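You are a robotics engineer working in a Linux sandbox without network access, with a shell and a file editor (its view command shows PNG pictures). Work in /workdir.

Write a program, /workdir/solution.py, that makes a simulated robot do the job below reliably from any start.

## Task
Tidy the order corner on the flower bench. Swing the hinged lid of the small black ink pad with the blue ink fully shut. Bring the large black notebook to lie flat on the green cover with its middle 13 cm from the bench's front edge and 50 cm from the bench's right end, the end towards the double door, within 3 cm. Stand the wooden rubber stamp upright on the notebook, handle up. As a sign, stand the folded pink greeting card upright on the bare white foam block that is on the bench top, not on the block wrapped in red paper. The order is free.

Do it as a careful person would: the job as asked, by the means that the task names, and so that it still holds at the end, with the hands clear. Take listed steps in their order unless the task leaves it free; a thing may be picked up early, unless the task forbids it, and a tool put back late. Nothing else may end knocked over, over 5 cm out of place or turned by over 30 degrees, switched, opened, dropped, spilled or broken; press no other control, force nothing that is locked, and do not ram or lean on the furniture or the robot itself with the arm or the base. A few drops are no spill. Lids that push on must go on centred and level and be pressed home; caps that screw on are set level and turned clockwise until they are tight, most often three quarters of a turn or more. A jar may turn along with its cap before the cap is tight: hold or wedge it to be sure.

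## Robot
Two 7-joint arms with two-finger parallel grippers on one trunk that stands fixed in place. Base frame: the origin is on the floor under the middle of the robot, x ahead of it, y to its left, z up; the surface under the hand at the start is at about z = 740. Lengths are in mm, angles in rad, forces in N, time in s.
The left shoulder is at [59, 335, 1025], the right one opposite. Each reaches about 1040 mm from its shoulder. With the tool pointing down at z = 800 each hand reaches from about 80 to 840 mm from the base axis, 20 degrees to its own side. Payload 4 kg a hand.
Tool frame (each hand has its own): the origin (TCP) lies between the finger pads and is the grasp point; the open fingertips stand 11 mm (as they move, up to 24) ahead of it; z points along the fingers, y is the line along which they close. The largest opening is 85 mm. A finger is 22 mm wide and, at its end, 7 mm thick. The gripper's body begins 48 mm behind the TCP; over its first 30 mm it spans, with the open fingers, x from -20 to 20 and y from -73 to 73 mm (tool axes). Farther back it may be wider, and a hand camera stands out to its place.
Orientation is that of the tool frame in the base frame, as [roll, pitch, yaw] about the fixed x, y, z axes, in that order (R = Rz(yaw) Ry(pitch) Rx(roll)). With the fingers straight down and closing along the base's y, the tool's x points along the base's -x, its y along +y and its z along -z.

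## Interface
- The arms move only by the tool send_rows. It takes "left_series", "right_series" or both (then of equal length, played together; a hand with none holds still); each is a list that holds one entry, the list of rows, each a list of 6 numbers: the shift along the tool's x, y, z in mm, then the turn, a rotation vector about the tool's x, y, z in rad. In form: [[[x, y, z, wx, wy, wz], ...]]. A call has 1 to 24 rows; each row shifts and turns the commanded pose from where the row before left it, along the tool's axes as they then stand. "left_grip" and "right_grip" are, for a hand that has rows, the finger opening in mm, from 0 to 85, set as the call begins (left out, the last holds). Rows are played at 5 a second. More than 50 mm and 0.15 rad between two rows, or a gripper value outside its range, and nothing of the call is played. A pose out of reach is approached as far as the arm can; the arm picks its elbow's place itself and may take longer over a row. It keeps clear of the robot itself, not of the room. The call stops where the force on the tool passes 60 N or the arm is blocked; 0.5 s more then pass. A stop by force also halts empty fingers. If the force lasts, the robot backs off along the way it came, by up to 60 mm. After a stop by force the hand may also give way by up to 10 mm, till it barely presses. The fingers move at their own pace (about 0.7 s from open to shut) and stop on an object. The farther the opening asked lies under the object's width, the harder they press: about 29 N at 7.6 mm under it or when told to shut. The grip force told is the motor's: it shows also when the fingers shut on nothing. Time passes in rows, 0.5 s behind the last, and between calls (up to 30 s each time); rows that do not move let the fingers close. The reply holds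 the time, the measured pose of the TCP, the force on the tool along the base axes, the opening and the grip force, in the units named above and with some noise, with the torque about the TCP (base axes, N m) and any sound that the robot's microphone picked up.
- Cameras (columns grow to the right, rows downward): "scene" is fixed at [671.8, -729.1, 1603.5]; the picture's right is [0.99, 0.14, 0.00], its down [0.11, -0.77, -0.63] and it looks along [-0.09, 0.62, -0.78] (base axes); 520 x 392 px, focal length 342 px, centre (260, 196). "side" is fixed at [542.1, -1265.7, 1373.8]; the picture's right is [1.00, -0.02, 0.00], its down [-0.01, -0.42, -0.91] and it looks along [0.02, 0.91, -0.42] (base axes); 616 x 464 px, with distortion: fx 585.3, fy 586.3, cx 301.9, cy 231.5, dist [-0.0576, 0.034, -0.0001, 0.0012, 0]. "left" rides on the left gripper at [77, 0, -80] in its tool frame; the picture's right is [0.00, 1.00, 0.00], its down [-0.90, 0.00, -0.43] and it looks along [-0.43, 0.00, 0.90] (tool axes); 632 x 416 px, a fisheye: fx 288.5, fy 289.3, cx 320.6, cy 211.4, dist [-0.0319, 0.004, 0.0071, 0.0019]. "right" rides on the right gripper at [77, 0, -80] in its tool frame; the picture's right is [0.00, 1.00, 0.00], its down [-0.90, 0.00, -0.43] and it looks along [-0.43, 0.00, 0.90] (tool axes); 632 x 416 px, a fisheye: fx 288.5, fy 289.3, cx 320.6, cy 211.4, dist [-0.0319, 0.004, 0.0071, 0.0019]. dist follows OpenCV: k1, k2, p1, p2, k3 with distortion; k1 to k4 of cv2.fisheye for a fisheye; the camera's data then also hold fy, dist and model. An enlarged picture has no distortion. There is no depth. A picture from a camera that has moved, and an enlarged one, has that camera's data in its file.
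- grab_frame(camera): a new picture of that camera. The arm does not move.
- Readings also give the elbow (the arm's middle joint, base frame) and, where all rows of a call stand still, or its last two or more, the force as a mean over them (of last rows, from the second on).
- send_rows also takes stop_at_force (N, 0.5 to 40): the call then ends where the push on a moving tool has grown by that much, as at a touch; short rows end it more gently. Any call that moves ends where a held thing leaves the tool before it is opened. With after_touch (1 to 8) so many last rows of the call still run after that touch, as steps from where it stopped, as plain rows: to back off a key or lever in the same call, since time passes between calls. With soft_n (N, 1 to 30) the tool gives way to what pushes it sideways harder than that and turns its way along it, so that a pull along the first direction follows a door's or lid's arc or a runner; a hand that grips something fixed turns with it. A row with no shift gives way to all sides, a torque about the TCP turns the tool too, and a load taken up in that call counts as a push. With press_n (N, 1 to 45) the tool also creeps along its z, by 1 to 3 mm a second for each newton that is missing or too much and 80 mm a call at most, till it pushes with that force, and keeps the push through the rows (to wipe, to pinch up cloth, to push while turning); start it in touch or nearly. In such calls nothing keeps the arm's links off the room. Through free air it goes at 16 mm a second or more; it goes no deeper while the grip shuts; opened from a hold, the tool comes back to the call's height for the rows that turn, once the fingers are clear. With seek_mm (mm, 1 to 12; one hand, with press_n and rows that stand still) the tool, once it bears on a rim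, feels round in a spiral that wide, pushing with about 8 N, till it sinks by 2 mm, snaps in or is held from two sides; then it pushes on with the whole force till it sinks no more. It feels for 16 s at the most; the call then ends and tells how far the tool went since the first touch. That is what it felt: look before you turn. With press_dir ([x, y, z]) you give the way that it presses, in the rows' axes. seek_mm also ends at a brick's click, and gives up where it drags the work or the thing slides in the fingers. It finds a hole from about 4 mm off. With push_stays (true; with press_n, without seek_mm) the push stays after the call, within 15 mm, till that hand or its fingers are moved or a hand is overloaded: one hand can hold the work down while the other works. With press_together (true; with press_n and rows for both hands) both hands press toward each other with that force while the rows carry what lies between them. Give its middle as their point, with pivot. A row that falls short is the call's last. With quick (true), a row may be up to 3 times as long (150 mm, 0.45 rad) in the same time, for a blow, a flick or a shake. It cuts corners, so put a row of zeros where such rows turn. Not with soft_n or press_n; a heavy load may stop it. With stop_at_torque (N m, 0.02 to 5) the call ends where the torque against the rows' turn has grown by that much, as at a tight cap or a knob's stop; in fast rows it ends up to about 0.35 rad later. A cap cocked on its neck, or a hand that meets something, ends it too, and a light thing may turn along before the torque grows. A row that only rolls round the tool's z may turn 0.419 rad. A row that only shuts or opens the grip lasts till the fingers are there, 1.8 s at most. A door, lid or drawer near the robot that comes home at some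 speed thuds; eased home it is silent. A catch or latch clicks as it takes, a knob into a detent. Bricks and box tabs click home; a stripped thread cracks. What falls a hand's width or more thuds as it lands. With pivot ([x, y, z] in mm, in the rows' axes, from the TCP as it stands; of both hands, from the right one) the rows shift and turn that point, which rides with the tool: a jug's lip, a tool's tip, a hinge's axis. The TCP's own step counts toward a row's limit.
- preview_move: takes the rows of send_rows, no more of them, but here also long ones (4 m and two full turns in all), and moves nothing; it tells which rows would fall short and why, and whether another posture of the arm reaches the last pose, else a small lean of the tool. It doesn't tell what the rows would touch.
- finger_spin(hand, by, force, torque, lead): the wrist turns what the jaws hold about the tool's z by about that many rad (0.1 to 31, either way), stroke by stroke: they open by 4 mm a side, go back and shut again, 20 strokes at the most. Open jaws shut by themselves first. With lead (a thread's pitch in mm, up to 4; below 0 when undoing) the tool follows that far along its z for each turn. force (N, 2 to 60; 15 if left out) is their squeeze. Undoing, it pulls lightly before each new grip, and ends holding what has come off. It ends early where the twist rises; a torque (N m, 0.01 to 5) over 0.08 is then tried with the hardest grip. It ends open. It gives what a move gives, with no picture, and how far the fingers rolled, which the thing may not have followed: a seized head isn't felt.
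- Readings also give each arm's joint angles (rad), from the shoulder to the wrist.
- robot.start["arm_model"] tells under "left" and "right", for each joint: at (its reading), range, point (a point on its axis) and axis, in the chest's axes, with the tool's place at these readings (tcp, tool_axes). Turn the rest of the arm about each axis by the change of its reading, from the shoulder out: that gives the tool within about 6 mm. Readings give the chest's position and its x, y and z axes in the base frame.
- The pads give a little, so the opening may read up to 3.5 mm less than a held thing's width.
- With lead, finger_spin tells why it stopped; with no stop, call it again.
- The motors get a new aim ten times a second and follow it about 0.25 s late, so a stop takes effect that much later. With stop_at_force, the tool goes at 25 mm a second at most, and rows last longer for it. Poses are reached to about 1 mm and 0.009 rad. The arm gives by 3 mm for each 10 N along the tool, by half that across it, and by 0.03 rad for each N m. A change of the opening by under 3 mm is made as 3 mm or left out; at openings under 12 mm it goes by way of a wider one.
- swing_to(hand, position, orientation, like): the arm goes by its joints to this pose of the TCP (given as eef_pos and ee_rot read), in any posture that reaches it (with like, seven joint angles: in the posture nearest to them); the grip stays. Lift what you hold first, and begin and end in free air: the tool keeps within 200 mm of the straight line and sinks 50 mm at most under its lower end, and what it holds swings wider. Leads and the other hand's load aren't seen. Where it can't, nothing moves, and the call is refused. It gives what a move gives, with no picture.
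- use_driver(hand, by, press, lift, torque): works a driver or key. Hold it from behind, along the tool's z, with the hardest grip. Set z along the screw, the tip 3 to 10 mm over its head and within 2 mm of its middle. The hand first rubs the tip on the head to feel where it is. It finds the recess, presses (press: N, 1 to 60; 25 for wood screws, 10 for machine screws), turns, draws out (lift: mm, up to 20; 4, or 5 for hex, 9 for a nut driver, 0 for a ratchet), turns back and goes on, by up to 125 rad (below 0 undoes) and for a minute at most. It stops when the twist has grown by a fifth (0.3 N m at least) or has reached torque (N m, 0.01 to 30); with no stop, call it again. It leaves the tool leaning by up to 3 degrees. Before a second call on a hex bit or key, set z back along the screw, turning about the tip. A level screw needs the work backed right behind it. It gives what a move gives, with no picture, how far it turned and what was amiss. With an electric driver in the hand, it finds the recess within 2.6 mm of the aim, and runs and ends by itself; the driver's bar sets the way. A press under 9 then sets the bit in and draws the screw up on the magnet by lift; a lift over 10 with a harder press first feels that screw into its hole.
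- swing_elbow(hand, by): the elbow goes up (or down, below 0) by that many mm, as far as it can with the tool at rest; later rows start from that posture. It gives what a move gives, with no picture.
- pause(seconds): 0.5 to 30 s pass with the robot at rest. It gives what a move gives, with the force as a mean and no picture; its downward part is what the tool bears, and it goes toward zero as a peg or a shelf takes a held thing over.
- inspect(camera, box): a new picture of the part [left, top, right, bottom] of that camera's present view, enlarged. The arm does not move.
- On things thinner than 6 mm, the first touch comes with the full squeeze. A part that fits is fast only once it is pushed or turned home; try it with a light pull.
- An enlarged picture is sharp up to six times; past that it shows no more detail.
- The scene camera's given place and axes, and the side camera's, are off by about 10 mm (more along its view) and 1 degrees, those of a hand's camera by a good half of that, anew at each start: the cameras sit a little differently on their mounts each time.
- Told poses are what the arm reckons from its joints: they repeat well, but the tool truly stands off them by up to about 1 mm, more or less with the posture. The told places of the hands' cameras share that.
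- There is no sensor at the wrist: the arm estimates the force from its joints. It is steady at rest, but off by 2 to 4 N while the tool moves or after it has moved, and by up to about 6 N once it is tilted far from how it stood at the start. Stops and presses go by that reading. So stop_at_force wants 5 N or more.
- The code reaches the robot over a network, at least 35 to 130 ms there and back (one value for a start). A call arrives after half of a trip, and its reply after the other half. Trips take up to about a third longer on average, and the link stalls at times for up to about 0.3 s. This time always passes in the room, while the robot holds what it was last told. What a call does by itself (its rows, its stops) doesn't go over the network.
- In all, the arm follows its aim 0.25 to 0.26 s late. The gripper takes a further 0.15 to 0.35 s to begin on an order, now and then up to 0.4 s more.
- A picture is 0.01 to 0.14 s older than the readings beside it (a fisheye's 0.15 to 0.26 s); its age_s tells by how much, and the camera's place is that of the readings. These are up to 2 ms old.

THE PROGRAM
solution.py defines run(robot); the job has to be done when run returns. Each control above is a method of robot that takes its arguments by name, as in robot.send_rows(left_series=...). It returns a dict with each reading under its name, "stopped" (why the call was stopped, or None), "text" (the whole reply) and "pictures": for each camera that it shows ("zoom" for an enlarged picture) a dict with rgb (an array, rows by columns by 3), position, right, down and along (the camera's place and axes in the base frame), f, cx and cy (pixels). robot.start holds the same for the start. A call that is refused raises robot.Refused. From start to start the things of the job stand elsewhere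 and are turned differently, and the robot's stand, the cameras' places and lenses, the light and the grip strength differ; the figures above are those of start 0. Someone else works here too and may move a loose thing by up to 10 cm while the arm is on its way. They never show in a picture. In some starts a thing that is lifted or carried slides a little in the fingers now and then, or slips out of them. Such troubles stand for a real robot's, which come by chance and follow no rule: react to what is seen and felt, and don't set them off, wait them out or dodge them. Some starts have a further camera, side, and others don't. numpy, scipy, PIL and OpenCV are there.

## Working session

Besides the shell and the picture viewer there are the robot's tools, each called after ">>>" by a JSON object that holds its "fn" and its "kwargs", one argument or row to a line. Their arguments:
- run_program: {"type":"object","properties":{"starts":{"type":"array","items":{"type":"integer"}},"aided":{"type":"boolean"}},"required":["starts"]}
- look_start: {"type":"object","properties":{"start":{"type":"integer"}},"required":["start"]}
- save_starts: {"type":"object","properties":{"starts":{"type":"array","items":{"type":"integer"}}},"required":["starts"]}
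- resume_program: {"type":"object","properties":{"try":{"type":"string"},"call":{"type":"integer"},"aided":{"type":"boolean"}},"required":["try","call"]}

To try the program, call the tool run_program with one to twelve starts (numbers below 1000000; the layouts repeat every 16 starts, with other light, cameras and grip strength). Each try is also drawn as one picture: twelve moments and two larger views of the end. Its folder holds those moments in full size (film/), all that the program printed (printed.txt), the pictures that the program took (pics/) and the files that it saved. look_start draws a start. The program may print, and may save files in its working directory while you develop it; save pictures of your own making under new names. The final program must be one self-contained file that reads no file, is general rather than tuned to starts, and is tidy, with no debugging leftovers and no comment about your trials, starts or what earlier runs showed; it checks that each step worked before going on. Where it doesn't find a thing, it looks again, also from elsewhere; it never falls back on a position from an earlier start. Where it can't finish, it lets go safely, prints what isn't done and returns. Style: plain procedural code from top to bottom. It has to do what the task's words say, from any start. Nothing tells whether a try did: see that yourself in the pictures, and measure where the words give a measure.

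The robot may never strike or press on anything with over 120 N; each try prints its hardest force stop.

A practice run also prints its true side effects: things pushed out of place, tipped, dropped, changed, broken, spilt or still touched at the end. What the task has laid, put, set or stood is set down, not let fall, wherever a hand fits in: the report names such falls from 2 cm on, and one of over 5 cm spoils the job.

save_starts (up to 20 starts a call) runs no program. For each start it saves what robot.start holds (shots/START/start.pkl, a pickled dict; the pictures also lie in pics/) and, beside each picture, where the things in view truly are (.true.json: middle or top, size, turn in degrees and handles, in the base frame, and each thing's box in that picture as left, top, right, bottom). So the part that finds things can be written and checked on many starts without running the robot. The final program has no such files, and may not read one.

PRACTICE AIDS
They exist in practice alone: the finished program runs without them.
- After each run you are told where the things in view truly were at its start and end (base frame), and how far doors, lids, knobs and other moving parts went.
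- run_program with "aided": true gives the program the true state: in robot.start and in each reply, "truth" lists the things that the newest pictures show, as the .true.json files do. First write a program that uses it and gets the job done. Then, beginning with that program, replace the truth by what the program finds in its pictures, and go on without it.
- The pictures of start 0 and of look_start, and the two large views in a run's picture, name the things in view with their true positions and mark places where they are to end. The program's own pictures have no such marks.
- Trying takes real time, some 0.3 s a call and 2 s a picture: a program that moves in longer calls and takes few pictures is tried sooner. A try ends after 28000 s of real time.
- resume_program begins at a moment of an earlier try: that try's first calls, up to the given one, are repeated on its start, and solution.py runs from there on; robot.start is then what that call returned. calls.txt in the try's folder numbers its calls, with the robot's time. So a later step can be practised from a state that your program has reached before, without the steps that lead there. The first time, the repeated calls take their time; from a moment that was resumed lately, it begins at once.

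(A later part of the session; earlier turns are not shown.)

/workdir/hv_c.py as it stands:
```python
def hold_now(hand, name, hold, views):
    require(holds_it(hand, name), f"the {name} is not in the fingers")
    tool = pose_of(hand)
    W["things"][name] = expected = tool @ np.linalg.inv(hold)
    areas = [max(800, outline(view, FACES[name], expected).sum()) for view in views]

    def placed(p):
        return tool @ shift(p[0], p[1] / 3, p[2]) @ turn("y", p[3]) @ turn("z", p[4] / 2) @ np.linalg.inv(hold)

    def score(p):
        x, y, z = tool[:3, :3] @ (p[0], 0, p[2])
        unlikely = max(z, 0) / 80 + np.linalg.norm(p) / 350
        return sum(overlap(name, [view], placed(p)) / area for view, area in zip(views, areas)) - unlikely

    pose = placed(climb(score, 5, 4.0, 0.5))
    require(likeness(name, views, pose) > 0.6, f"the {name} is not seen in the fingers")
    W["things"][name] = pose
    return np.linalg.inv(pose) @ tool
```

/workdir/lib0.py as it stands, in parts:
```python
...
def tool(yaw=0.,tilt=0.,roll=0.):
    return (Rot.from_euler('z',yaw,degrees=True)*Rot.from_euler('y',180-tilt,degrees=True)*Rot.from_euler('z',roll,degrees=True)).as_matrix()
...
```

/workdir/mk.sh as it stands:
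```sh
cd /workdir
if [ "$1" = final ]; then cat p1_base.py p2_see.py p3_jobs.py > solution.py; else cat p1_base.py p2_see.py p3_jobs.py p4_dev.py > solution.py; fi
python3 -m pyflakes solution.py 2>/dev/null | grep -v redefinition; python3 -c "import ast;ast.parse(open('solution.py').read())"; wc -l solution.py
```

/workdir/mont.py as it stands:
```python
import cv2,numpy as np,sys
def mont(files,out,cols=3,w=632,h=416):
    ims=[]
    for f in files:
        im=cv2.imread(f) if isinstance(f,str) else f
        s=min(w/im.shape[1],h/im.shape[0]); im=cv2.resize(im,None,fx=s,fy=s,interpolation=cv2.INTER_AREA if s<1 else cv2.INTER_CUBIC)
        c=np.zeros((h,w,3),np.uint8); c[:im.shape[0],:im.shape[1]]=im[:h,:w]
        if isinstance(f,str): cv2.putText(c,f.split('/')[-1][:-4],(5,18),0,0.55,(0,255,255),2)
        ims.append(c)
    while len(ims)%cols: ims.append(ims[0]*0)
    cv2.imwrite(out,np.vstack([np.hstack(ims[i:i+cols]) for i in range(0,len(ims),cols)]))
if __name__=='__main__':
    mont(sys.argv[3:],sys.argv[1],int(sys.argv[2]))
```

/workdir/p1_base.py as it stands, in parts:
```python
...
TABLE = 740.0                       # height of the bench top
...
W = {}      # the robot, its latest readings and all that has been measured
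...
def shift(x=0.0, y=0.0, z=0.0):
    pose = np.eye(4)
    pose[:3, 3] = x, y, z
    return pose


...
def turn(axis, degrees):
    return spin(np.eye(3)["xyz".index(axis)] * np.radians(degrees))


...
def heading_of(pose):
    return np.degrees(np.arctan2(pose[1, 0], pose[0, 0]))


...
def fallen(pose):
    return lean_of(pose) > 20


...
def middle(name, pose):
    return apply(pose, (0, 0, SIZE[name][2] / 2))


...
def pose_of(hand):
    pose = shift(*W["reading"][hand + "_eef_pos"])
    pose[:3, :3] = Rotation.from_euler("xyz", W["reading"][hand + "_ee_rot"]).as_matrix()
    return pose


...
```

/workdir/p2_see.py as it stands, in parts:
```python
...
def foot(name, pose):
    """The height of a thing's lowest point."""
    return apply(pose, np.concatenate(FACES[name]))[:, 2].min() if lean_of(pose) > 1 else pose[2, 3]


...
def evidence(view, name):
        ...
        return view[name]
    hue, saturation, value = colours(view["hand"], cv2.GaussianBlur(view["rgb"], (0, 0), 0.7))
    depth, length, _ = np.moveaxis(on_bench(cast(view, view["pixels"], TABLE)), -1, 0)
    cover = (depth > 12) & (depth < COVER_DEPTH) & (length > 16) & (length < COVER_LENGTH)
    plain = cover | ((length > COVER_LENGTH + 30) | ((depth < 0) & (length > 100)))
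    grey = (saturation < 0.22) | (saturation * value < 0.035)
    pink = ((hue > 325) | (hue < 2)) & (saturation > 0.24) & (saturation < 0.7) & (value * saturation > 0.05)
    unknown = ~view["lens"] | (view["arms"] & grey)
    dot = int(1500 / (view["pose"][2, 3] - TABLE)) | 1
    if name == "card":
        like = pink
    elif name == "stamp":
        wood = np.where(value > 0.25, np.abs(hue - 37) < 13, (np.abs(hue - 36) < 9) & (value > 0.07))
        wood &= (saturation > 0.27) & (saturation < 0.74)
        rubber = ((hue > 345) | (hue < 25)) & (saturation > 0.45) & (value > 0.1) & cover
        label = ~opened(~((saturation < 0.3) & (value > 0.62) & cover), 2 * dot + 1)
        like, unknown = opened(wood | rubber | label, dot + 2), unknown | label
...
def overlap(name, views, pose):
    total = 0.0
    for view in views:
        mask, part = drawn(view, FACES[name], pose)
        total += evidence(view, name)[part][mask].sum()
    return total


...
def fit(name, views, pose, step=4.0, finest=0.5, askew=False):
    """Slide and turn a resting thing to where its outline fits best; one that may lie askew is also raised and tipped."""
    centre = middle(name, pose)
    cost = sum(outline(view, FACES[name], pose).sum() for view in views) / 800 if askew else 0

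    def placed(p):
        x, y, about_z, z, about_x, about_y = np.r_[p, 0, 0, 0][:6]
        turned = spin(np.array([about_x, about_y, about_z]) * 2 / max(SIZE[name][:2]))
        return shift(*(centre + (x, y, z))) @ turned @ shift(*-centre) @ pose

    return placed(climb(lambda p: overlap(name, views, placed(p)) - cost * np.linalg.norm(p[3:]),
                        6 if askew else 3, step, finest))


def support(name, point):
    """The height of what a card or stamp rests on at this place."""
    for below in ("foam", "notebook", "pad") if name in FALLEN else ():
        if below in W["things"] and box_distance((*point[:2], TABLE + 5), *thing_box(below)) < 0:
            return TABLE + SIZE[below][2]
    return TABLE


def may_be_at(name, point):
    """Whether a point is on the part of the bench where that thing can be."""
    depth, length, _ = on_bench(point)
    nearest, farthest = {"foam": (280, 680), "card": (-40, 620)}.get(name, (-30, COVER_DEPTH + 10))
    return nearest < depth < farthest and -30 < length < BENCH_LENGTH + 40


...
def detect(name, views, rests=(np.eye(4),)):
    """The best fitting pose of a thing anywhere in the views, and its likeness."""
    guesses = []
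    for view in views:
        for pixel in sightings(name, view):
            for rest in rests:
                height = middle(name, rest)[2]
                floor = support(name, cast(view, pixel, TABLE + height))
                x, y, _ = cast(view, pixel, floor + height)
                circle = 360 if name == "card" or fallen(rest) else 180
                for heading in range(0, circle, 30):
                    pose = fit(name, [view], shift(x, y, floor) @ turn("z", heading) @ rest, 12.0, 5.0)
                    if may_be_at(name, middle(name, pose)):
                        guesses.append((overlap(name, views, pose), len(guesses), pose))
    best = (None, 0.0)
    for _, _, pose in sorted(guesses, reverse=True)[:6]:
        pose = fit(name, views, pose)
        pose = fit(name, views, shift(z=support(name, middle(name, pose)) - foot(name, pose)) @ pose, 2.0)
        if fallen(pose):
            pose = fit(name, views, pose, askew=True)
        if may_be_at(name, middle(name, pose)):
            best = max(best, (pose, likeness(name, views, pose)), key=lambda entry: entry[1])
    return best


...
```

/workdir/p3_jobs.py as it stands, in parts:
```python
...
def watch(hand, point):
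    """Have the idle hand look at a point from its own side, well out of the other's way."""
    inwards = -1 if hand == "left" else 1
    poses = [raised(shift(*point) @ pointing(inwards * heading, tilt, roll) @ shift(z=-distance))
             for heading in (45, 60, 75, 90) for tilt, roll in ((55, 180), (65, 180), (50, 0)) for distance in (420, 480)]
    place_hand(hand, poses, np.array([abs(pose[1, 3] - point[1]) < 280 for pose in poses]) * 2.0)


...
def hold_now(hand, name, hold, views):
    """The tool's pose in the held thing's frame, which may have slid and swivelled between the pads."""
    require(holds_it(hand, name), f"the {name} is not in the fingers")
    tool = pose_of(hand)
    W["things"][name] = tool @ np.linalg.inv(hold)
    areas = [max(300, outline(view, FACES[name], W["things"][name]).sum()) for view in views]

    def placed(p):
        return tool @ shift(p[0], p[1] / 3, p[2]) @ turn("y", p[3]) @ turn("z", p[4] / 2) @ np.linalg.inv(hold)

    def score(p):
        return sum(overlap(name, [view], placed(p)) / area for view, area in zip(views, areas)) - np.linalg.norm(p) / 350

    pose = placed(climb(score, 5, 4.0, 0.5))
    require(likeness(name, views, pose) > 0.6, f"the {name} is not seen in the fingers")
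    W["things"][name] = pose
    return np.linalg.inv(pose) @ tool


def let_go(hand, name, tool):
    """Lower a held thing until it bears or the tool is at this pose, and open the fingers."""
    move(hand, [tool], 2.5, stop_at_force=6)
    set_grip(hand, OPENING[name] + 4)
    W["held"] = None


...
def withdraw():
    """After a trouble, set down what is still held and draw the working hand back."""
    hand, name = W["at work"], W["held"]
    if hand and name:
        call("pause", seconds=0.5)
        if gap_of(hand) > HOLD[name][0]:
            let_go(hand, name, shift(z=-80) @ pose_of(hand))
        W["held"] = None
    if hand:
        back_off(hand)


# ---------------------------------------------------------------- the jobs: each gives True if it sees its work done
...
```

```bash
cd /workdir && python3 - <<'EOF'
s=open('p2_see.py').read()
s=s.replace('dot = int(1500 / (view["pose"][2, 3] - TABLE)) | 1','dot = int(1500 / max(130, view["pose"][2, 3] - TABLE)) | 1')
s=s.replace('''def may_be_at(''','''def settled(name, pose):
    """The pose, raised or lowered until the thing rests on what is under it."""
    return shift(z=support(name, middle(name, pose)) - foot(name, pose)) @ pose


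def may_be_at(''')
s=s.replace('''        pose = fit(name, views, pose)
        pose = fit(name, views, shift(z=support(name, middle(name, pose)) - foot(name, pose)) @ pose, 2.0)
''','''        pose = fit(name, views, settled(name, fit(name, views, pose)), 2.0)
''')
s=s.replace('''"""Slide and turn a resting thing to where its outline fits best; one that may lie askew is also raised and tipped."""''','''"""Slide and turn a resting thing until its outline fits best; one that may lie askew is also tipped."""''')
open('p2_see.py','w').write(s)
s=open('p3_jobs.py').read()
s=s.replace('''    """The tool's pose in the held thing's frame, which may have slid and swivelled between the pads."""''','''    """The tool's pose in the held thing's frame. The thing may have swivelled and slid, but hardly upwards."""''')
s=s.replace("max(300, outline","max(800, outline")
s=s.replace('''        return sum(overlap(name, [view], placed(p)) / area for view, area in zip(views, areas)) - np.linalg.norm(p) / 350
''','''        unlikely = np.linalg.norm(p) / 350 + max(0, tool[2, :3] @ (p[0], 0, p[2])) / 80
        return sum(overlap(name, [view], placed(p)) / area for view, area in zip(views, areas)) - unlikely
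''')
s=s.replace('''            let_go(hand, name, shift(z=-80) @ pose_of(hand))
        W["held"] = None
''','''            let_go(hand, name, shift(z=-80) @ pose_of(hand))
        pose = W["things"][name]
        if not fallen(pose):
            pose = shift(*pose[:3, 3]) @ turn("z", heading_of(pose))
        W["things"][name], W["held"] = settled(name, pose), None
''')
open('p3_jobs.py','w').write(s)
EOF
awk 'length>120{print FILENAME": "FNR": "length}' p1_base.py p2_see.py p3_jobs.py; sh mk.sh
```

```text
p3_jobs.py: 122: 122
1372 solution.py
```

```bash
cd /workdir && python3 - <<'EOF'
s=open('p3_jobs.py').read()
s=s.replace('''             for heading in (45, 60, 75, 90) for tilt, roll in ((55, 180), (65, 180), (50, 0)) for distance in (420, 480)]''','''             for heading in (45, 60, 75, 90) for tilt, roll in ((55, 180), (65, 180), (50, 0))
             for distance in (420, 480)]''')
open('p3_jobs.py','w').write(s)
EOF
sh mk.sh; OMP_NUM_THREADS=1 python3 t_hold.py 011,014 | grep rms
```

```text
1373 solution.py
card 54 fails 0 mean [-0.9 -0.7 -0.1] rms [1.6 1.9 1.8] p90 4.5 max 11.0 lean rms 1.0
stamp 56 fails 0 mean [ 0.2  0.  -0.5] rms [1.4 2.  2.7] p90 6.4 max 9.3 lean rms 2.2
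```

>>> {"fn": "run_program", "kwargs": {
  "starts": [200,201,202,203,204,205,206,207,208,209,210,211]
}}

```text
start 200: the program ran to its end; ended at 876 s after 448 calls; force stops 0; side effects: none; picture: runs/015_start200/film.png
truly, at the start (base frame, mm): ink pad lid middle [636.0, -310.0, 788.0], turned to 110.2 degrees (shut 0.0, open 150.0); notebook middle [532.0, 135.0, 746.0], turned -60.0 degrees; green bench cover top [512.0, -124.0, 740.0], turned -90.0 degrees; rubber stamp middle [434.0, -259.0, 779.0], turned -112.0 degrees; greeting card middle [468.0, 384.0, 814.0], turned 103.0 degrees; foam block middle [859.0, 226.0, 763.0], turned -54.0 degrees; ink pad middle [580.0, -310.0, 747.0], turned 0.0 degrees
truly, at the end (base frame, mm): ink pad lid middle [579.0, -310.0, 760.0], turned to -0.0 degrees (shut 0.0, open 150.0); notebook middle [509.0, -75.0, 746.0], turned -52.0 degrees; green bench cover top [512.0, -124.0, 740.0], turned -90.0 degrees; rubber stamp middle [511.0, -79.0, 792.0], turned -101.0 degrees; greeting card middle [468.0, 384.0, 814.0], turned 103.0 degrees; foam block middle [859.0, 226.0, 763.0], turned -54.0 degrees; ink pad middle [579.0, -310.0, 747.0], turned 0.0 degrees
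truly, parts that move: ink pad lid turns from 0 (shut) to 150 (open) degrees: 110.2 at the start, -0 to 110.2 on the way, -0 at the end; tool drawer slides from 0 (shut) to 300 (open) mm: 0 at the start, 0 to 0 on the way, 0 at the end; ribbon drawer slides from 0 (shut) to 300 (open) mm: 0 at the start, 0 to 0 on the way, 0 at the end
stand_card: no hand can get at the card
stand_card: no hand can get at the card
stand_card: no hand can get at the card
stand_card: no hand can get at the card
stand_card: no hand can get at the card
stand_card: no hand can get at the card
stand_card: no hand can get at the card
stand_card: no hand can get at the card
stand_card: no hand can get at the card
stand_card: no hand can get at the card
stand_card: no hand can get at the card
stand_card: no hand can get at the card
stand_card: no hand can get at the card
stand_card: no hand can get at the card
stand_card: no hand can get at the card
stand_card: no hand can get at the card
stand_card: no hand can get at the card
stand_card: no hand can get at the card
Not done: stand the card on the foam block
t=876 calls=448 pictures=87

start 201: the program ran to its end; ended at 351 s after 208 calls; force stops 0; side effects: none; picture: runs/015_start201/film.png
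truly, at the start (base frame, mm): ink pad lid middle [586.0, -260.0, 788.0], turned to 110.2 degrees (shut 0.0, open 150.0); notebook middle [519.0, 29.0, 746.0], turned -60.0 degrees; green bench cover top [462.0, -74.0, 740.0], turned -90.0 degrees; rubber stamp middle [380.0, -396.0, 779.0], turned -83.0 degrees; greeting card middle [497.0, 500.0, 814.0], turned 114.0 degrees; foam block middle [809.0, 276.0, 763.0], turned -54.0 degrees; ink pad middle [530.0, -260.0, 747.0], turned 0.0 degrees; black paper offcut middle [757.0, -197.0, 744.0], its own corners [[683.0, -140.0, 756.0], [700.0, -255.0, 751.0], [825.0, -279.0, 741.0], [819.0, -115.0, 740.0]], 100% lying open; gold wrapping sheet middle [737.0, -373.0, 747.0], its own corners [[649.0, -301.0, 750.0], [665.0, -462.0, 740.0], [824.0, -448.0, 740.0], [810.0, -284.0, 740.0]], 100% lying open; short maroon offcut middle [786.0, -209.0, 742.0], its own corners [[745.0, -181.0, 742.0], [730.0, -256.0, 748.0], [841.0, -284.0, 741.0], [828.0, -115.0, 740.0]], 100% lying open
truly, at the end (base frame, mm): ink pad lid middle [529.0, -260.0, 760.0], turned to -0.0 degrees (shut 0.0, open 150.0); notebook middle [461.0, -27.0, 746.0], turned -62.0 degrees; green bench cover top [462.0, -74.0, 740.0], turned -90.0 degrees; rubber stamp middle [465.0, -30.0, 792.0], turned -89.0 degrees; greeting card middle [797.0, 271.0, 860.0], turned 124.0 degrees; foam block middle [810.0, 276.0, 763.0], turned -54.0 degrees; ink pad middle [530.0, -260.0, 747.0], turned 0.0 degrees; strip of tape middle [346.0, 606.0, 740.0], its own corners [[316.0, 609.0, 740.0], [317.0, 597.0, 740.0], [377.0, 603.0, 740.0], [375.0, 615.0, 740.0]], 100% lying open
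truly, parts that move: ink pad lid turns from 0 (shut) to 150 (open) degrees: 110.2 at the start, -0 to 110.2 on the way, -0 at the end
All done.
t=351 calls=208 pictures=74

start 202: the program ran to its end; ended at 359 s after 207 calls; force stops 0; side effects: none; picture: runs/015_start202/film.png
truly, at the start (base frame, mm): ink pad lid middle [636.0, -260.0, 788.0], turned to 110.2 degrees (shut 0.0, open 150.0); notebook middle [475.0, 61.0, 746.0], turned -60.0 degrees; green bench cover top [512.0, -74.0, 740.0], turned -90.0 degrees; rubber stamp middle [424.0, -213.0, 779.0], turned -156.0 degrees; greeting card middle [558.0, 470.0, 814.0], turned 115.0 degrees; foam block middle [859.0, 276.0, 763.0], turned -54.0 degrees; ink pad middle [580.0, -260.0, 747.0], turned 0.0 degrees; ribbon drawer middle [575.0, 345.0, 617.0], slid to 0.0 (shut 0.0, open 300.0)
truly, at the end (base frame, mm): ink pad lid middle [579.0, -260.0, 760.0], turned to -0.0 degrees (shut 0.0, open 150.0); notebook middle [509.0, -26.0, 746.0], turned -61.0 degrees; green bench cover top [512.0, -74.0, 740.0], turned -90.0 degrees; rubber stamp middle [512.0, -33.0, 792.0], turned -138.0 degrees; greeting card middle [849.0, 272.0, 860.0], turned 125.0 degrees; foam block middle [860.0, 276.0, 763.0], turned -54.0 degrees; ink pad middle [579.0, -260.0, 747.0], turned 0.0 degrees
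truly, parts that move: ink pad lid turns from 0 (shut) to 150 (open) degrees: 110.2 at the start, -0 to 110.2 on the way, -0 at the end; ribbon drawer slides from 0 (shut) to 300 (open) mm: 0 at the start, 0 to 0 on the way, 0 at the end; tool drawer slides from 0 (shut) to 300 (open) mm: 0 at the start, 0 to 0 on the way, 0 at the end
All done.
t=359 calls=207 pictures=72

start 203: the program ran to its end; ended at 384 s after 240 calls; force stops 0; side effects: none; picture: runs/015_start203/film.png
truly, at the start (base frame, mm): ink pad lid middle [636.0, -260.0, 788.0], turned to 110.2 degrees (shut 0.0, open 150.0); notebook middle [524.0, 85.0, 746.0], turned -60.0 degrees; green bench cover top [512.0, -74.0, 740.0], turned -90.0 degrees; rubber stamp middle [540.0, -472.0, 779.0], turned 22.0 degrees; greeting card middle [430.0, 353.0, 814.0], turned -103.0 degrees; foam block middle [859.0, 276.0, 763.0], turned -54.0 degrees; ink pad middle [580.0, -260.0, 747.0], turned 0.0 degrees; tool drawer middle [575.0, -198.0, 617.0], slid to 0.0 (shut 0.0, open 300.0); black paper offcut middle [807.0, -197.0, 744.0], its own corners [[733.0, -140.0, 756.0], [750.0, -255.0, 751.0], [875.0, -279.0, 741.0], [869.0, -115.0, 740.0]], 100% lying open; gold wrapping sheet middle [787.0, -373.0, 747.0], its own corners [[699.0, -301.0, 750.0], [715.0, -462.0, 740.0], [874.0, -448.0, 740.0], [860.0, -284.0, 740.0]], 100% lying open
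truly, at the end (base frame, mm): ink pad lid middle [579.0, -260.0, 760.0], turned to -0.0 degrees (shut 0.0, open 150.0); notebook middle [512.0, -22.0, 746.0], turned -66.0 degrees; green bench cover top [512.0, -74.0, 740.0], turned -90.0 degrees; rubber stamp middle [513.0, -24.0, 792.0], turned 29.0 degrees; greeting card middle [852.0, 268.0, 860.0], turned 147.0 degrees; foam block middle [860.0, 276.0, 763.0], turned -53.0 degrees; ink pad middle [580.0, -260.0, 747.0], turned 0.0 degrees
truly, parts that move: ink pad lid turns from 0 (shut) to 150 (open) degrees: 110.2 at the start, -0 to 110.2 on the way, -0 at the end; tool drawer slides from 0 (shut) to 300 (open) mm: 0 at the start, 0 to 0 on the way, 0 at the end; ribbon drawer slides from 0 (shut) to 300 (open) mm: 0 at the start, 0 to 0 on the way, 0 at the end
lay_notebook: the notebook is not where it was
All done.
t=384 calls=240 pictures=86

start 204: the program ran to its end; ended at 357 s after 215 calls; force stops 0; side effects: none; picture: runs/015_start204/film.png
truly, at the start (base frame, mm): ink pad lid middle [636.0, -260.0, 788.0], turned to 110.2 degrees (shut 0.0, open 150.0); notebook middle [586.0, -58.0, 746.0], turned -60.0 degrees; green bench cover top [512.0, -74.0, 740.0], turned -90.0 degrees; rubber stamp middle [632.0, -484.0, 779.0], turned 113.0 degrees; greeting card middle [446.0, 219.0, 814.0], turned -134.0 degrees; foam block middle [859.0, 276.0, 763.0], turned -54.0 degrees; ink pad middle [580.0, -260.0, 747.0], turned 0.0 degrees
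truly, at the end (base frame, mm): ink pad lid middle [579.0, -260.0, 760.0], turned to -0.0 degrees (shut 0.0, open 150.0); notebook middle [511.0, -25.0, 746.0], turned -60.0 degrees; green bench cover top [512.0, -74.0, 740.0], turned -90.0 degrees; rubber stamp middle [512.0, -28.0, 792.0], turned 121.0 degrees; greeting card middle [854.0, 264.0, 860.0], turned 156.0 degrees; foam block middle [859.0, 276.0, 763.0], turned -54.0 degrees; ink pad middle [579.0, -260.0, 747.0], turned 0.0 degrees
truly, parts that move: ink pad lid turns from 0 (shut) to 150 (open) degrees: 110.2 at the start, -0 to 110.2 on the way, -0 at the end; tool drawer slides from 0 (shut) to 300 (open) mm: 0 at the start, 0 to 0 on the way, 0 at the end; ribbon drawer slides from 0 (shut) to 300 (open) mm: 0 at the start, 0 to 0 on the way, 0 at the end
All done.
t=357 calls=215 pictures=78

start 205: the program ran to its end; ended at 373 s after 212 calls; force stops 0; side effects: none; picture: runs/015_start205/film.png
truly, at the start (base frame, mm): ink pad lid middle [636.0, -260.0, 788.0], turned to 110.2 degrees (shut 0.0, open 150.0); notebook middle [538.0, 69.0, 746.0], turned -60.0 degrees; green bench cover top [512.0, -74.0, 740.0], turned -90.0 degrees; rubber stamp middle [640.0, -359.0, 779.0], turned 146.0 degrees; greeting card middle [562.0, 493.0, 814.0], turned 71.0 degrees; foam block middle [859.0, 276.0, 763.0], turned -54.0 degrees; ink pad middle [580.0, -260.0, 747.0], turned 0.0 degrees
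truly, at the end (base frame, mm): ink pad lid middle [578.0, -260.0, 760.0], turned to -0.0 degrees (shut 0.0, open 150.0); notebook middle [514.0, -28.0, 746.0], turned -54.0 degrees; green bench cover top [512.0, -74.0, 740.0], turned -90.0 degrees; rubber stamp middle [516.0, -29.0, 792.0], turned 156.0 degrees; greeting card middle [859.0, 265.0, 860.0], turned -179.0 degrees; foam block middle [859.0, 276.0, 763.0], turned -54.0 degrees; ink pad middle [579.0, -260.0, 747.0], turned 0.0 degrees
truly, parts that move: ink pad lid turns from 0 (shut) to 150 (open) degrees: 110.2 at the start, -0 to 110.2 on the way, -0 at the end; tool drawer slides from 0 (shut) to 300 (open) mm: 0 at the start, 0 to 0 on the way, 0 at the end; ribbon drawer slides from 0 (shut) to 300 (open) mm: 0 at the start, 0 to 0 on the way, 0 at the end
All done.
t=373 calls=212 pictures=76

start 206: the program ran to its end; ended at 357 s after 208 calls; force stops 0; side effects: none; picture: runs/015_start206/film.png
truly, at the start (base frame, mm): ink pad lid middle [586.0, -260.0, 788.0], turned to 110.2 degrees (shut 0.0, open 150.0); notebook middle [520.0, 132.0, 746.0], turned -60.0 degrees; green bench cover top [462.0, -74.0, 740.0], turned -90.0 degrees; rubber stamp middle [366.0, -295.0, 779.0], turned 41.0 degrees; greeting card middle [557.0, 433.0, 814.0], turned 75.0 degrees; foam block middle [809.0, 276.0, 763.0], turned -54.0 degrees; ink pad middle [530.0, -260.0, 747.0], turned 0.0 degrees; black paper offcut middle [757.0, -197.0, 744.0], its own corners [[683.0, -140.0, 756.0], [700.0, -255.0, 751.0], [825.0, -279.0, 741.0], [819.0, -115.0, 740.0]], 100% lying open; gold wrapping sheet middle [737.0, -373.0, 747.0], its own corners [[649.0, -301.0,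 750.0], [665.0, -462.0, 740.0], [824.0, -448.0, 740.0], [810.0, -284.0, 740.0]], 100% lying open; tool drawer middle [525.0, -198.0, 617.0], slid to 0.0 (shut 0.0, open 300.0); short maroon offcut middle [786.0, -209.0, 742.0], its own corners [[745.0, -181.0, 742.0], [730.0, -256.0, 748.0], [841.0, -284.0, 741.0], [828.0, -115.0, 740.0]], 100% lying open; bright blossom spray middle [885.0, 169.0, 766.0], turned -90.0 degrees; ribbon drawer middle [525.0, 345.0, 617.0], slid to 0.0 (shut 0.0, open 300.0)
truly, at the end (base frame, mm): ink pad lid middle [529.0, -260.0, 760.0], turned to -0.0 degrees (shut 0.0, open 150.0); notebook middle [465.0, -26.0, 746.0], turned -51.0 degrees; green bench cover top [462.0, -74.0, 740.0], turned -90.0 degrees; rubber stamp middle [467.0, -30.0, 792.0], turned 36.0 degrees; greeting card middle [797.0, 272.0, 860.0], turned 125.0 degrees; foam block middle [810.0, 276.0, 763.0], turned -54.0 degrees; ink pad middle [530.0, -260.0, 747.0], turned 0.0 degrees
truly, parts that move: ink pad lid turns from 0 (shut) to 150 (open) degrees: 110.2 at the start, -0 to 110.2 on the way, -0 at the end; tool drawer slides from 0 (shut) to 300 (open) mm: 0 at the start, 0 to 0 on the way, 0 at the end; ribbon drawer slides from 0 (shut) to 300 (open) mm: 0 at the start, 0 to 0 on the way, 0 at the end
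All done.
t=357 calls=208 pictures=72

start 207: the program ran to its end; ended at 340 s after 208 calls; force stops 0; side effects: none; picture: runs/015_start207/film.png
truly, at the start (base frame, mm): ink pad lid middle [636.0, -310.0, 788.0], turned to 110.2 degrees (shut 0.0, open 150.0); notebook middle [553.0, 106.0, 746.0], turned -60.0 degrees; green bench cover top [512.0, -124.0, 740.0], turned -90.0 degrees; rubber stamp middle [550.0, -439.0, 779.0], turned -156.0 degrees; greeting card middle [432.0, 323.0, 814.0], turned -62.0 degrees; foam block middle [859.0, 226.0, 763.0], turned -54.0 degrees; ink pad middle [580.0, -310.0, 747.0], turned 0.0 degrees
truly, at the end (base frame, mm): ink pad lid middle [579.0, -310.0, 760.0], turned to -0.0 degrees (shut 0.0, open 150.0); notebook middle [508.0, -79.0, 746.0], turned -52.0 degrees; green bench cover top [512.0, -124.0, 740.0], turned -90.0 degrees; rubber stamp middle [506.0, -76.0, 792.0], turned -147.0 degrees; greeting card middle [861.0, 213.0, 860.0], turned -172.0 degrees; foam block middle [859.0, 226.0, 763.0], turned -54.0 degrees; ink pad middle [580.0, -310.0, 747.0], turned 0.0 degrees
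truly, parts that move: ink pad lid turns from 0 (shut) to 150 (open) degrees: 110.2 at the start, -0 to 110.2 on the way, -0 at the end; tool drawer slides from 0 (shut) to 300 (open) mm: 0 at the start, 0 to 0 on the way, 0 at the end; ribbon drawer slides from 0 (shut) to 300 (open) mm: 0 at the start, 0 to 0 on the way, 0 at the end
All done.
t=340 calls=208 pictures=74

start 208: the program ran to its end; ended at 431 s after 256 calls; force stops 0; side effects: none; picture: runs/015_start208/film.png
truly, at the start (base frame, mm): ink pad lid middle [636.0, -260.0, 788.0], turned to 110.2 degrees (shut 0.0, open 150.0); notebook middle [485.0, 197.0, 746.0], turned -60.0 degrees; green bench cover top [512.0, -74.0, 740.0], turned -90.0 degrees; rubber stamp middle [636.0, -507.0, 779.0], turned -19.0 degrees; greeting card middle [633.0, 514.0, 814.0], turned 17.0 degrees; foam block middle [859.0, 276.0, 763.0], turned -54.0 degrees; ink pad middle [580.0, -260.0, 747.0], turned 0.0 degrees; tool drawer middle [575.0, -198.0, 617.0], slid to 0.0 (shut 0.0, open 300.0); gold wrapping sheet middle [787.0, -373.0, 747.0], its own corners [[699.0, -301.0, 750.0], [715.0, -462.0, 740.0], [874.0, -448.0, 740.0], [860.0, -284.0, 740.0]], 100% lying open; black paper offcut middle [807.0, -197.0, 744.0], its own corners [[733.0, -140.0, 756.0], [750.0, -254.0, 751.0], [875.0, -278.0, 741.0], [869.0, -115.0, 740.0]], 100% lying open
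truly, at the end (base frame, mm): ink pad lid middle [579.0, -260.0, 760.0], turned to -0.0 degrees (shut 0.0, open 150.0); notebook middle [507.0, -21.0, 746.0], turned -36.0 degrees; green bench cover top [512.0, -74.0, 740.0], turned -90.0 degrees; rubber stamp middle [509.0, -22.0, 792.0], turned -6.0 degrees; greeting card middle [850.0, 267.0, 860.0], turned 154.0 degrees; foam block middle [859.0, 276.0, 763.0], turned -53.0 degrees; ink pad middle [580.0, -260.0, 747.0], turned 0.0 degrees; strip of tape middle [396.0, 606.0, 740.0], its own corners [[366.0, 609.0, 740.0], [367.0, 597.0, 740.0], [426.0, 603.0, 740.0], [425.0, 615.0, 740.0]], 100% lying open
truly, parts that move: ink pad lid turns from 0 (shut) to 150 (open) degrees: 110.2 at the start, -0 to 110.2 on the way, -0 at the end; tool drawer slides from 0 (shut) to 300 (open) mm: 0 at the start, 0 to 0 on the way, 0 at the end; ribbon drawer slides from 0 (shut) to 300 (open) mm: 0 at the start, 0 to 0 on the way, 0 at the end
All done.
t=431 calls=256 pictures=93

start 209: the program ran to its end; ended at 344 s after 206 calls; force stops 0; side effects: none; picture: runs/015_start209/film.png
truly, at the start (base frame, mm): ink pad lid middle [636.0, -260.0, 788.0], turned to 110.2 degrees (shut 0.0, open 150.0); notebook middle [515.0, 41.0, 746.0], turned -60.0 degrees; green bench cover top [512.0, -74.0, 740.0], turned -90.0 degrees; rubber stamp middle [416.0, -221.0, 779.0], turned -23.0 degrees; greeting card middle [458.0, 361.0, 814.0], turned -50.0 degrees; foam block middle [859.0, 276.0, 763.0], turned -54.0 degrees; ink pad middle [580.0, -260.0, 747.0], turned 0.0 degrees; tool drawer middle [575.0, -198.0, 617.0], slid to 0.0 (shut 0.0, open 300.0); gold wrapping sheet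 middle [787.0, -373.0, 747.0], its own corners [[699.0, -301.0, 750.0], [715.0, -462.0, 740.0], [874.0, -448.0, 740.0], [860.0, -284.0, 740.0]], 100% lying open; black paper offcut middle [807.0, -197.0, 744.0], its own corners [[733.0, -140.0, 756.0], [750.0, -255.0, 751.0], [875.0, -279.0, 741.0], [869.0, -115.0, 740.0]], 100% lying open
truly, at the end (base frame, mm): ink pad lid middle [579.0, -260.0, 760.0], turned to -0.0 degrees (shut 0.0, open 150.0); notebook middle [511.0, -33.0, 746.0], turned -60.0 degrees; green bench cover top [512.0, -74.0, 740.0], turned -90.0 degrees; rubber stamp middle [514.0, -35.0, 792.0], turned -11.0 degrees; greeting card middle [860.0, 263.0, 860.0], turned -162.0 degrees; foam block middle [859.0, 276.0, 763.0], turned -54.0 degrees; ink pad middle [580.0, -260.0, 747.0], turned 0.0 degrees; strip of tape middle [396.0, 606.0, 740.0], its own corners [[366.0, 609.0, 740.0], [367.0, 597.0, 740.0], [427.0, 603.0, 740.0], [425.0, 615.0, 740.0]], 100% lying open
truly, parts that move: ink pad lid turns from 0 (shut) to 150 (open) degrees: 110.2 at the start, -0 to 110.2 on the way, -0 at the end; tool drawer slides from 0 (shut) to 300 (open) mm: 0 at the start, 0 to 0 on the way, 0 at the end; ribbon drawer slides from 0 (shut) to 300 (open) mm: 0 at the start, 0 to 0 on the way, 0 at the end
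All done.
t=344 calls=206 pictures=72

start 210: the program ran to its end; ended at 352 s after 211 calls; force stops 0; side effects: none; picture: runs/015_start210/film.png
truly, at the start (base frame, mm): ink pad lid middle [586.0, -310.0, 788.0], turned to 110.2 degrees (shut 0.0, open 150.0); notebook middle [437.0, 53.0, 746.0], turned -60.0 degrees; green bench cover top [462.0, -124.0, 740.0], turned -90.0 degrees; rubber stamp middle [482.0, -516.0, 779.0], turned -144.0 degrees; greeting card middle [484.0, 317.0, 814.0], turned -163.0 degrees; foam block middle [809.0, 226.0, 763.0], turned -54.0 degrees; ink pad middle [530.0, -310.0, 747.0], turned 0.0 degrees; gold wrapping sheet middle [737.0, -423.0, 747.0], its own corners [[649.0, -351.0, 750.0], [665.0, -512.0, 740.0], [824.0, -498.0, 740.0], [810.0, -334.0, 740.0]], 100% lying open; black paper offcut middle [757.0, -247.0, 744.0], its own corners [[683.0, -190.0, 756.0], [700.0, -305.0, 751.0], [825.0, -329.0, 741.0], [819.0, -165.0, 740.0]], 100% lying open
truly, at the end (base frame, mm): ink pad lid middle [529.0, -310.0, 760.0], turned to -0.0 degrees (shut 0.0, open 150.0); notebook middle [460.0, -76.0, 746.0], turned -61.0 degrees; green bench cover top [462.0, -124.0, 740.0], turned -90.0 degrees; rubber stamp middle [462.0, -76.0, 792.0], turned -135.0 degrees; greeting card middle [801.0, 218.0, 860.0], turned 146.0 degrees; foam block middle [810.0, 226.0, 763.0], turned -54.0 degrees; ink pad middle [530.0, -310.0, 747.0], turned 0.0 degrees
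truly, parts that move: ink pad lid turns from 0 (shut) to 150 (open) degrees: 110.2 at the start, -0 to 110.2 on the way, -0 at the end
All done.
t=352 calls=211 pictures=76

start 211: the program ran to its end; ended at 331 s after 151 calls; force stops 0; side effects: none; picture: runs/015_start211/film.png
truly, at the start (base frame, mm): ink pad lid middle [686.0, -310.0, 788.0], turned to 110.2 degrees (shut 0.0, open 150.0); notebook middle [532.0, 20.0, 746.0], turned -60.0 degrees; green bench cover top [562.0, -124.0, 740.0], turned -90.0 degrees; rubber stamp middle [707.0, -517.0, 779.0], turned 144.0 degrees; greeting card middle [616.0, 432.0, 814.0], turned 148.0 degrees; foam block middle [909.0, 226.0, 763.0], turned -54.0 degrees; ink pad middle [630.0, -310.0, 747.0], turned 0.0 degrees; tool drawer middle [625.0, -248.0, 617.0], slid to 0.0 (shut 0.0, open 300.0)
truly, at the end (base frame, mm): ink pad lid middle [686.0, -310.0, 788.0], turned to 110.2 degrees (shut 0.0, open 150.0); notebook middle [532.0, 20.0, 746.0], turned -60.0 degrees; green bench cover top [562.0, -124.0, 740.0], turned -90.0 degrees; rubber stamp middle [707.0, -517.0, 779.0], turned 144.0 degrees; greeting card middle [616.0, 432.0, 814.0], turned 148.0 degrees; foam block middle [909.0, 226.0, 763.0], turned -54.0 degrees; strip of tape middle [446.0, 556.0, 740.0], its own corners [[416.0, 559.0, 740.0], [417.0, 547.0, 740.0], [477.0, 553.0, 740.0], [475.0, 564.0, 740.0]], 100% lying open; ink pad middle [630.0, -310.0, 747.0], turned 0.0 degrees; strip of tape middle [444.0, 582.0, 740.0], its own corners [[414.0, 587.0, 740.0], [414.0, 575.0, 740.0], [474.0, 576.0, 740.0], [474.0, 588.0, 740.0]], 100% lying open
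truly, parts that move: ink pad lid turns from 0 (shut) to 150 (open) degrees: 110.2 at the start, 110.2 to 110.2 on the way, 110.2 at the end; tool drawer slides from 0 (shut) to 300 (open) mm: 0 at the start, 0 to 0 on the way, 0 at the end; ribbon drawer slides from 0 (shut) to 300 (open) mm: 0 at the start, 0 to 0 on the way, 0 at the end
survey: the left hand does not reach there
survey: the left hand does not reach there
survey: the left hand does not reach there
survey: the left hand does not reach there
survey: the left hand does not reach there
survey: the left hand does not reach there
Not done: shut the ink pad's lid; stand the card on the foam block; lay the notebook in its place; stand the stamp on the notebook
t=331 calls=151 pictures=42
```

```bash
cd /workdir && head -50 runs/015_start211/trace.txt | cut -c1-170; echo; grep -n "detect\|still_there \(card\|foam\)\|plan_transfer\|calibrate\|bench" runs/015_start200/trace.txt | head -30 | cut -c1-170; echo; grep "detect\|bench\|plan_transfer" runs/010_start104/trace.txt | cut -c1-170
```

```text
   0.0 #2 rough_bench (448.0 -571.0 740.0 h0 l0) 
   4.2 #4 travel right to [594.1, -351.3, 979.5] q [-0.6, 1.06, -1.56, 1.24, 1.08, 1.72, 2.48] cost 1.4 of 7 
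   9.5 #8 travel right to [553.9, -290.9, 999.7] q [-0.18, 0.84, -0.64, 0.92, 0.35, 1.83, 2.82] cost 1.6 of 2 
  25.1 #13 travel right to [574.3, -351.1, 959.7] q [-0.24, 0.58, -0.34, 1.38, 0.19, 1.21, -1.32] cost 1.2 of 12 
  30.7 #16 travel right to [527.6, -391.0, 945.1] q [-0.3, 0.49, -0.26, 1.57, 0.14, 1.1, -0.17] cost 1.4 of 10 
  30.7 #17 calibrate right True [ 4.1  0.4 -9.1 -0.8 -0.5 -1.2] [2.6s]
  36.0 #19 travel left to [593.8, 119.0, 980.1] q [0.12, 0.75, -0.57, 1.07, 0.38, 1.42, 2.53] cost 1.1 of 12 
  36.0 #20 !!!! TROUBLE the left hand does not reach there 
  36.0 #20 attempt survey -> None [4.2s]
  36.0 #20 attempt withdraw -> None 
  36.0 #22 rough_bench (447.1 -564.7 740.0 h-0 l0) 
  48.1 #25 travel right to [593.3, -345.3, 980.2] q [-0.36, 0.66, -0.62, 1.25, 0.37, 1.34, 2.9] cost 1.9 of 7 
  51.7 #28 travel right to [553.4, -285.2, 1000.1] q [-0.17, 0.83, -0.62, 0.92, 0.34, 1.83, 2.81] cost 1.6 of 4 
  67.3 #33 travel right to [573.4, -344.6, 960.0] q [-0.22, 0.58, -0.33, 1.38, 0.19, 1.21, -1.34] cost 1.2 of 12 
  72.3 #36 travel right to [527.3, -384.5, 945.2] q [-0.48, 0.54, -0.56, 1.56, 0.31, 1.13, -0.34] cost 1.4 of 10 
  72.3 #37 calibrate right True [  4.4  -0.5 -10.6  -1.5  -0.6  -1.2] [2.6s]
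  77.1 #39 travel left to [594.9, 125.2, 979.9] q [0.1, 0.75, -0.57, 1.08, 0.38, 1.42, 2.54] cost 1.1 of 10 
  77.1 #40 !!!! TROUBLE the left hand does not reach there 
  77.1 #40 attempt survey -> None [3.9s]
  77.1 #40 attempt withdraw -> None 
  82.7 #43 travel left to [390.0, 329.4, 1090.0] q [0.17, 0.04, 0.18, 1.68, -0.0, 1.43, 1.58] cost 1.1 of 27 
  90.0 #45 travel right to [389.8, -400.3, 1090.4] q [-0.36, 0.07, -0.16, 1.65, 0.02, 1.43, -2.16] cost 1.1 of 34 
  90.0 #47 rough_bench (445.7 -563.9 740.0 h-1 l0) 
  94.8 #49 travel right to [593.6, -345.5, 980.0] q [0.24, 0.61, 0.49, 1.28, -0.28, 1.32, -2.9] cost 2.1 of 7 
 114.8 #54 travel right to [554.0, -284.6, 1000.0] q [-0.18, 0.84, -0.66, 0.92, 0.36, 1.84, 2.79] cost 1.6 of 4 
 131.5 #59 travel right to [573.7, -345.0, 959.7] q [-0.56, 0.78, -1.05, 1.36, 0.67, 1.38, -1.71] cost 1.2 of 12 
 137.6 #62 travel right to [526.9, -385.0, 945.1] q [-0.49, 0.55, -0.58, 1.56, 0.32, 1.13, -0.35] cost 1.4 of 10 
 137.6 #63 calibrate right True [  4.2  -0.6 -11.   -1.6  -0.5  -1. ] [1.9s]
 145.1 #66 travel left to [598.0, 124.5, 980.1] q [0.1, 0.76, -0.59, 1.06, 0.4, 1.42, 2.54] cost 1.1 of 10 
 145.1 #67 !!!! TROUBLE the left hand does not reach there 
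 145.1 #67 attempt survey -> None [3.2s]
 145.1 #67 attempt withdraw -> None 
 150.8 #70 travel left to [389.8, 330.2, 1090.1] q [0.18, 0.04, 0.2, 1.68, -0.0, 1.42, 1.58] cost 1.1 of 27 
 154.2 #72 travel right to [390.1, -399.9, 1090.2] q [-0.74, 0.09, -0.57, 1.64, 0.05, 1.43, 0.15] cost 1.1 of 34 
 154.2 #74 rough_bench (449.0 -565.0 740.0 h0 l0) 
 165.6 #77 travel right to [594.9, -345.2, 980.1] q [-0.36, 0.67, -0.64, 1.24, 0.4, 1.35, 2.88] cost 2.0 of 7 
 169.1 #80 travel right to [554.7, -285.0, 999.8] q [-0.16, 0.83, -0.61, 0.92, 0.33, 1.83, 2.82] cost 1.6 of 4 
 185.8 #85 travel right to [574.8, -345.2, 959.6] q [-0.56, 0.79, -1.06, 1.36, 0.68, 1.38, -1.7] cost 1.2 of 12 
 193.8 #89 travel right to [529.0, -384.7, 945.1] q [0.01, 0.48, 0.19, 1.57, -0.1, 1.1, 0.03] cost 1.4 of 10 
 193.8 #90 calibrate right True [ 3.6 -0.1 -9.6 -1.1 -0.  -1.9] [2.6s]
 202.0 #93 travel left to [594.9, 125.0, 980.3] q [0.1, 0.75, -0.59, 1.08, 0.39, 1.42, 2.53] cost 1.1 of 11 
 202.0 #94 !!!! TROUBLE the left hand does not reach there 
 202.0 #94 attempt survey -> None [4.1s]
 202.0 #94 attempt withdraw -> None 
 207.0 #97 travel left to [389.9, 330.1, 1090.3] q [-0.0, 0.05, -0.0, 1.67, -0.0, 1.43, 2.36] cost 1.1 of 27 
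 213.0 #99 travel right to [389.8, -400.3, 1090.6] q [-0.02, 0.06, 0.22, 1.66, -0.01, 1.43, -1.34] cost 1.1 of 34 
 213.0 #101 rough_bench (445.6 -563.2 740.0 h-0 l0) 
 220.1 #103 travel right to [592.8, -344.2, 979.9] q [0.24, 0.6, 0.48, 1.29, -0.28, 1.32, -2.9] cost 2.1 of 7 
 240.1 #108 travel right to [553.3, -284.2, 999.8] q [-0.18, 0.84, -0.64, 0.92, 0.34, 1.83, 2.8] cost 1.6 of 4 
 255.8 #113 travel right to [573.0, -343.7, 960.2] q [-0.22, 0.58, -0.32, 1.38, 0.18, 1.22, -1.35] cost 1.2 of 12 

1:   0.0 #2 rough_bench (395.1 -569.3 740.0 h0 l0) 
6:  32.6 #18 calibrate right True [-3.8  0.7  3.9 -0.7  1.6  1.5] [2.2s]
11:  55.6 #31 calibrate left True [ 3.9 -6.   7.3 -1.6 -2.2  1.2] [1.7s]
12:  55.6 #31 rough_bench (395.8 -566.3 740.0 h0 l0) 
13:  55.6 #31 measure_bench (381.4 -580.1 740.0 h0 l0) 0.01 [1.6s]
14:  55.6 #31 detect foam [6, 7, 8, 9] rests1 0.99 (862.2 228.6 740.0 h127 l0) 
15:  55.6 #31 detect ink [2, 3, 4, 5] rests1 1.00 (579.4 -311.0 740.0 h0 l0) 
18:  55.6 #31 detect notebook [6, 7, 8, 9] rests1 0.98 (534.8 132.2 740.0 h-60 l0) [2.3s]
19:  55.6 #31 detect stamp [2, 3, 4, 5] rests1 0.97 (431.9 -258.7 740.0 h70 l0) 
20:  55.6 #31 detect card [6, 7, 8, 9] rests1 0.92 (967.4 -362.4 740.0 h156 l0) [1.7s]
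21:  55.6 #31 detect card [6, 7, 8, 9] rests2 0.91 (995.3 -467.5 753.2 h179 l89) [2.9s]
48: 129.8 #60 still_there foam [17] True [0.98] (861.7 225.6 740.0 h126 l0) 
50: 140.2 #64 still_there card [18] False [0.18] (967.4 -362.4 740.0 h156 l0) 
52: 146.1 #67 detect card [18, 19] rests1 0.97 (968.6 -405.0 740.0 h7 l0) [2.4s]
54: 152.4 #69 plan_transfer left card 0 ways 
56: 158.1 #71 plan_transfer left card 0 ways 
58: 163.2 #74 plan_transfer right card 0 ways 
62: 168.2 #78 still_there foam [20] True [0.98] (862.7 224.6 740.0 h126 l0) 
64: 177.0 #82 still_there card [21] True [0.98] (985.6 -414.5 740.0 h4 l0) 
66: 183.9 #84 plan_transfer left card 0 ways 
68: 189.3 #87 plan_transfer left card 0 ways 
70: 194.4 #90 plan_transfer right card 0 ways 
74: 199.3 #94 still_there foam [22] True [0.98] (862.2 225.6 740.0 h126 l0) 
76: 207.2 #98 still_there card [23] True [0.9] (1002.6 -423.5 740.0 h15 l0) 
78: 214.2 #100 plan_transfer left card 0 ways 
80: 220.3 #103 plan_transfer left card 0 ways 
82: 228.0 #106 plan_transfer right card 0 ways 
86: 233.2 #109 still_there foam [24] True [1.0] (860.7 227.1 740.0 h127 l0) 
88: 244.7 #113 still_there card [25] True [0.92] (1005.6 -427.5 740.0 h13 l0) 
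90: 252.3 #116 plan_transfer left card 0 ways 

   0.0 #2 rough_bench (392.1 -572.8 740.0 h0 l0) 
  53.0 #30 rough_bench (397.6 -569.4 740.0 h0 l0) 
  53.0 #30 measure_bench (383.4 -580.4 740.0 h0 l0) 0.15 
  53.0 #30 detect foam [6, 7, 8, 9] rests1 1.00 (861.4 229.6 740.0 h127 l0) 
  53.0 #30 detect ink [2, 3, 4, 5] rests1 1.00 (580.3 -310.3 740.0 h1 l0) 
  53.0 #30 detect notebook [6, 7, 8, 9] rests1 0.99 (533.2 132.5 740.0 h120 l0) 
  53.0 #30 detect stamp [2, 3, 4, 5] rests1 0.99 (433.9 -259.3 740.0 h-110 l0) 
  53.0 #30 detect card [6, 7, 8, 9] rests1 1.00 (481.8 383.7 740.0 h119 l0) 
 130.0 #64 plan_transfer left card 77 ways 
 260.7 #145 detect notebook [48, 49] rests1 0.99 (518.2 -73.5 740.0 h142 l0) 
 313.8 #181 plan_transfer right stamp 1688 ways [3.8s]
```

```bash
cd /workdir && python3 off.py runs/015_start200 v/a.png card:6 card:7 card:8 card:9 raw:18 card:21
```

```text
card:21 0.98
```

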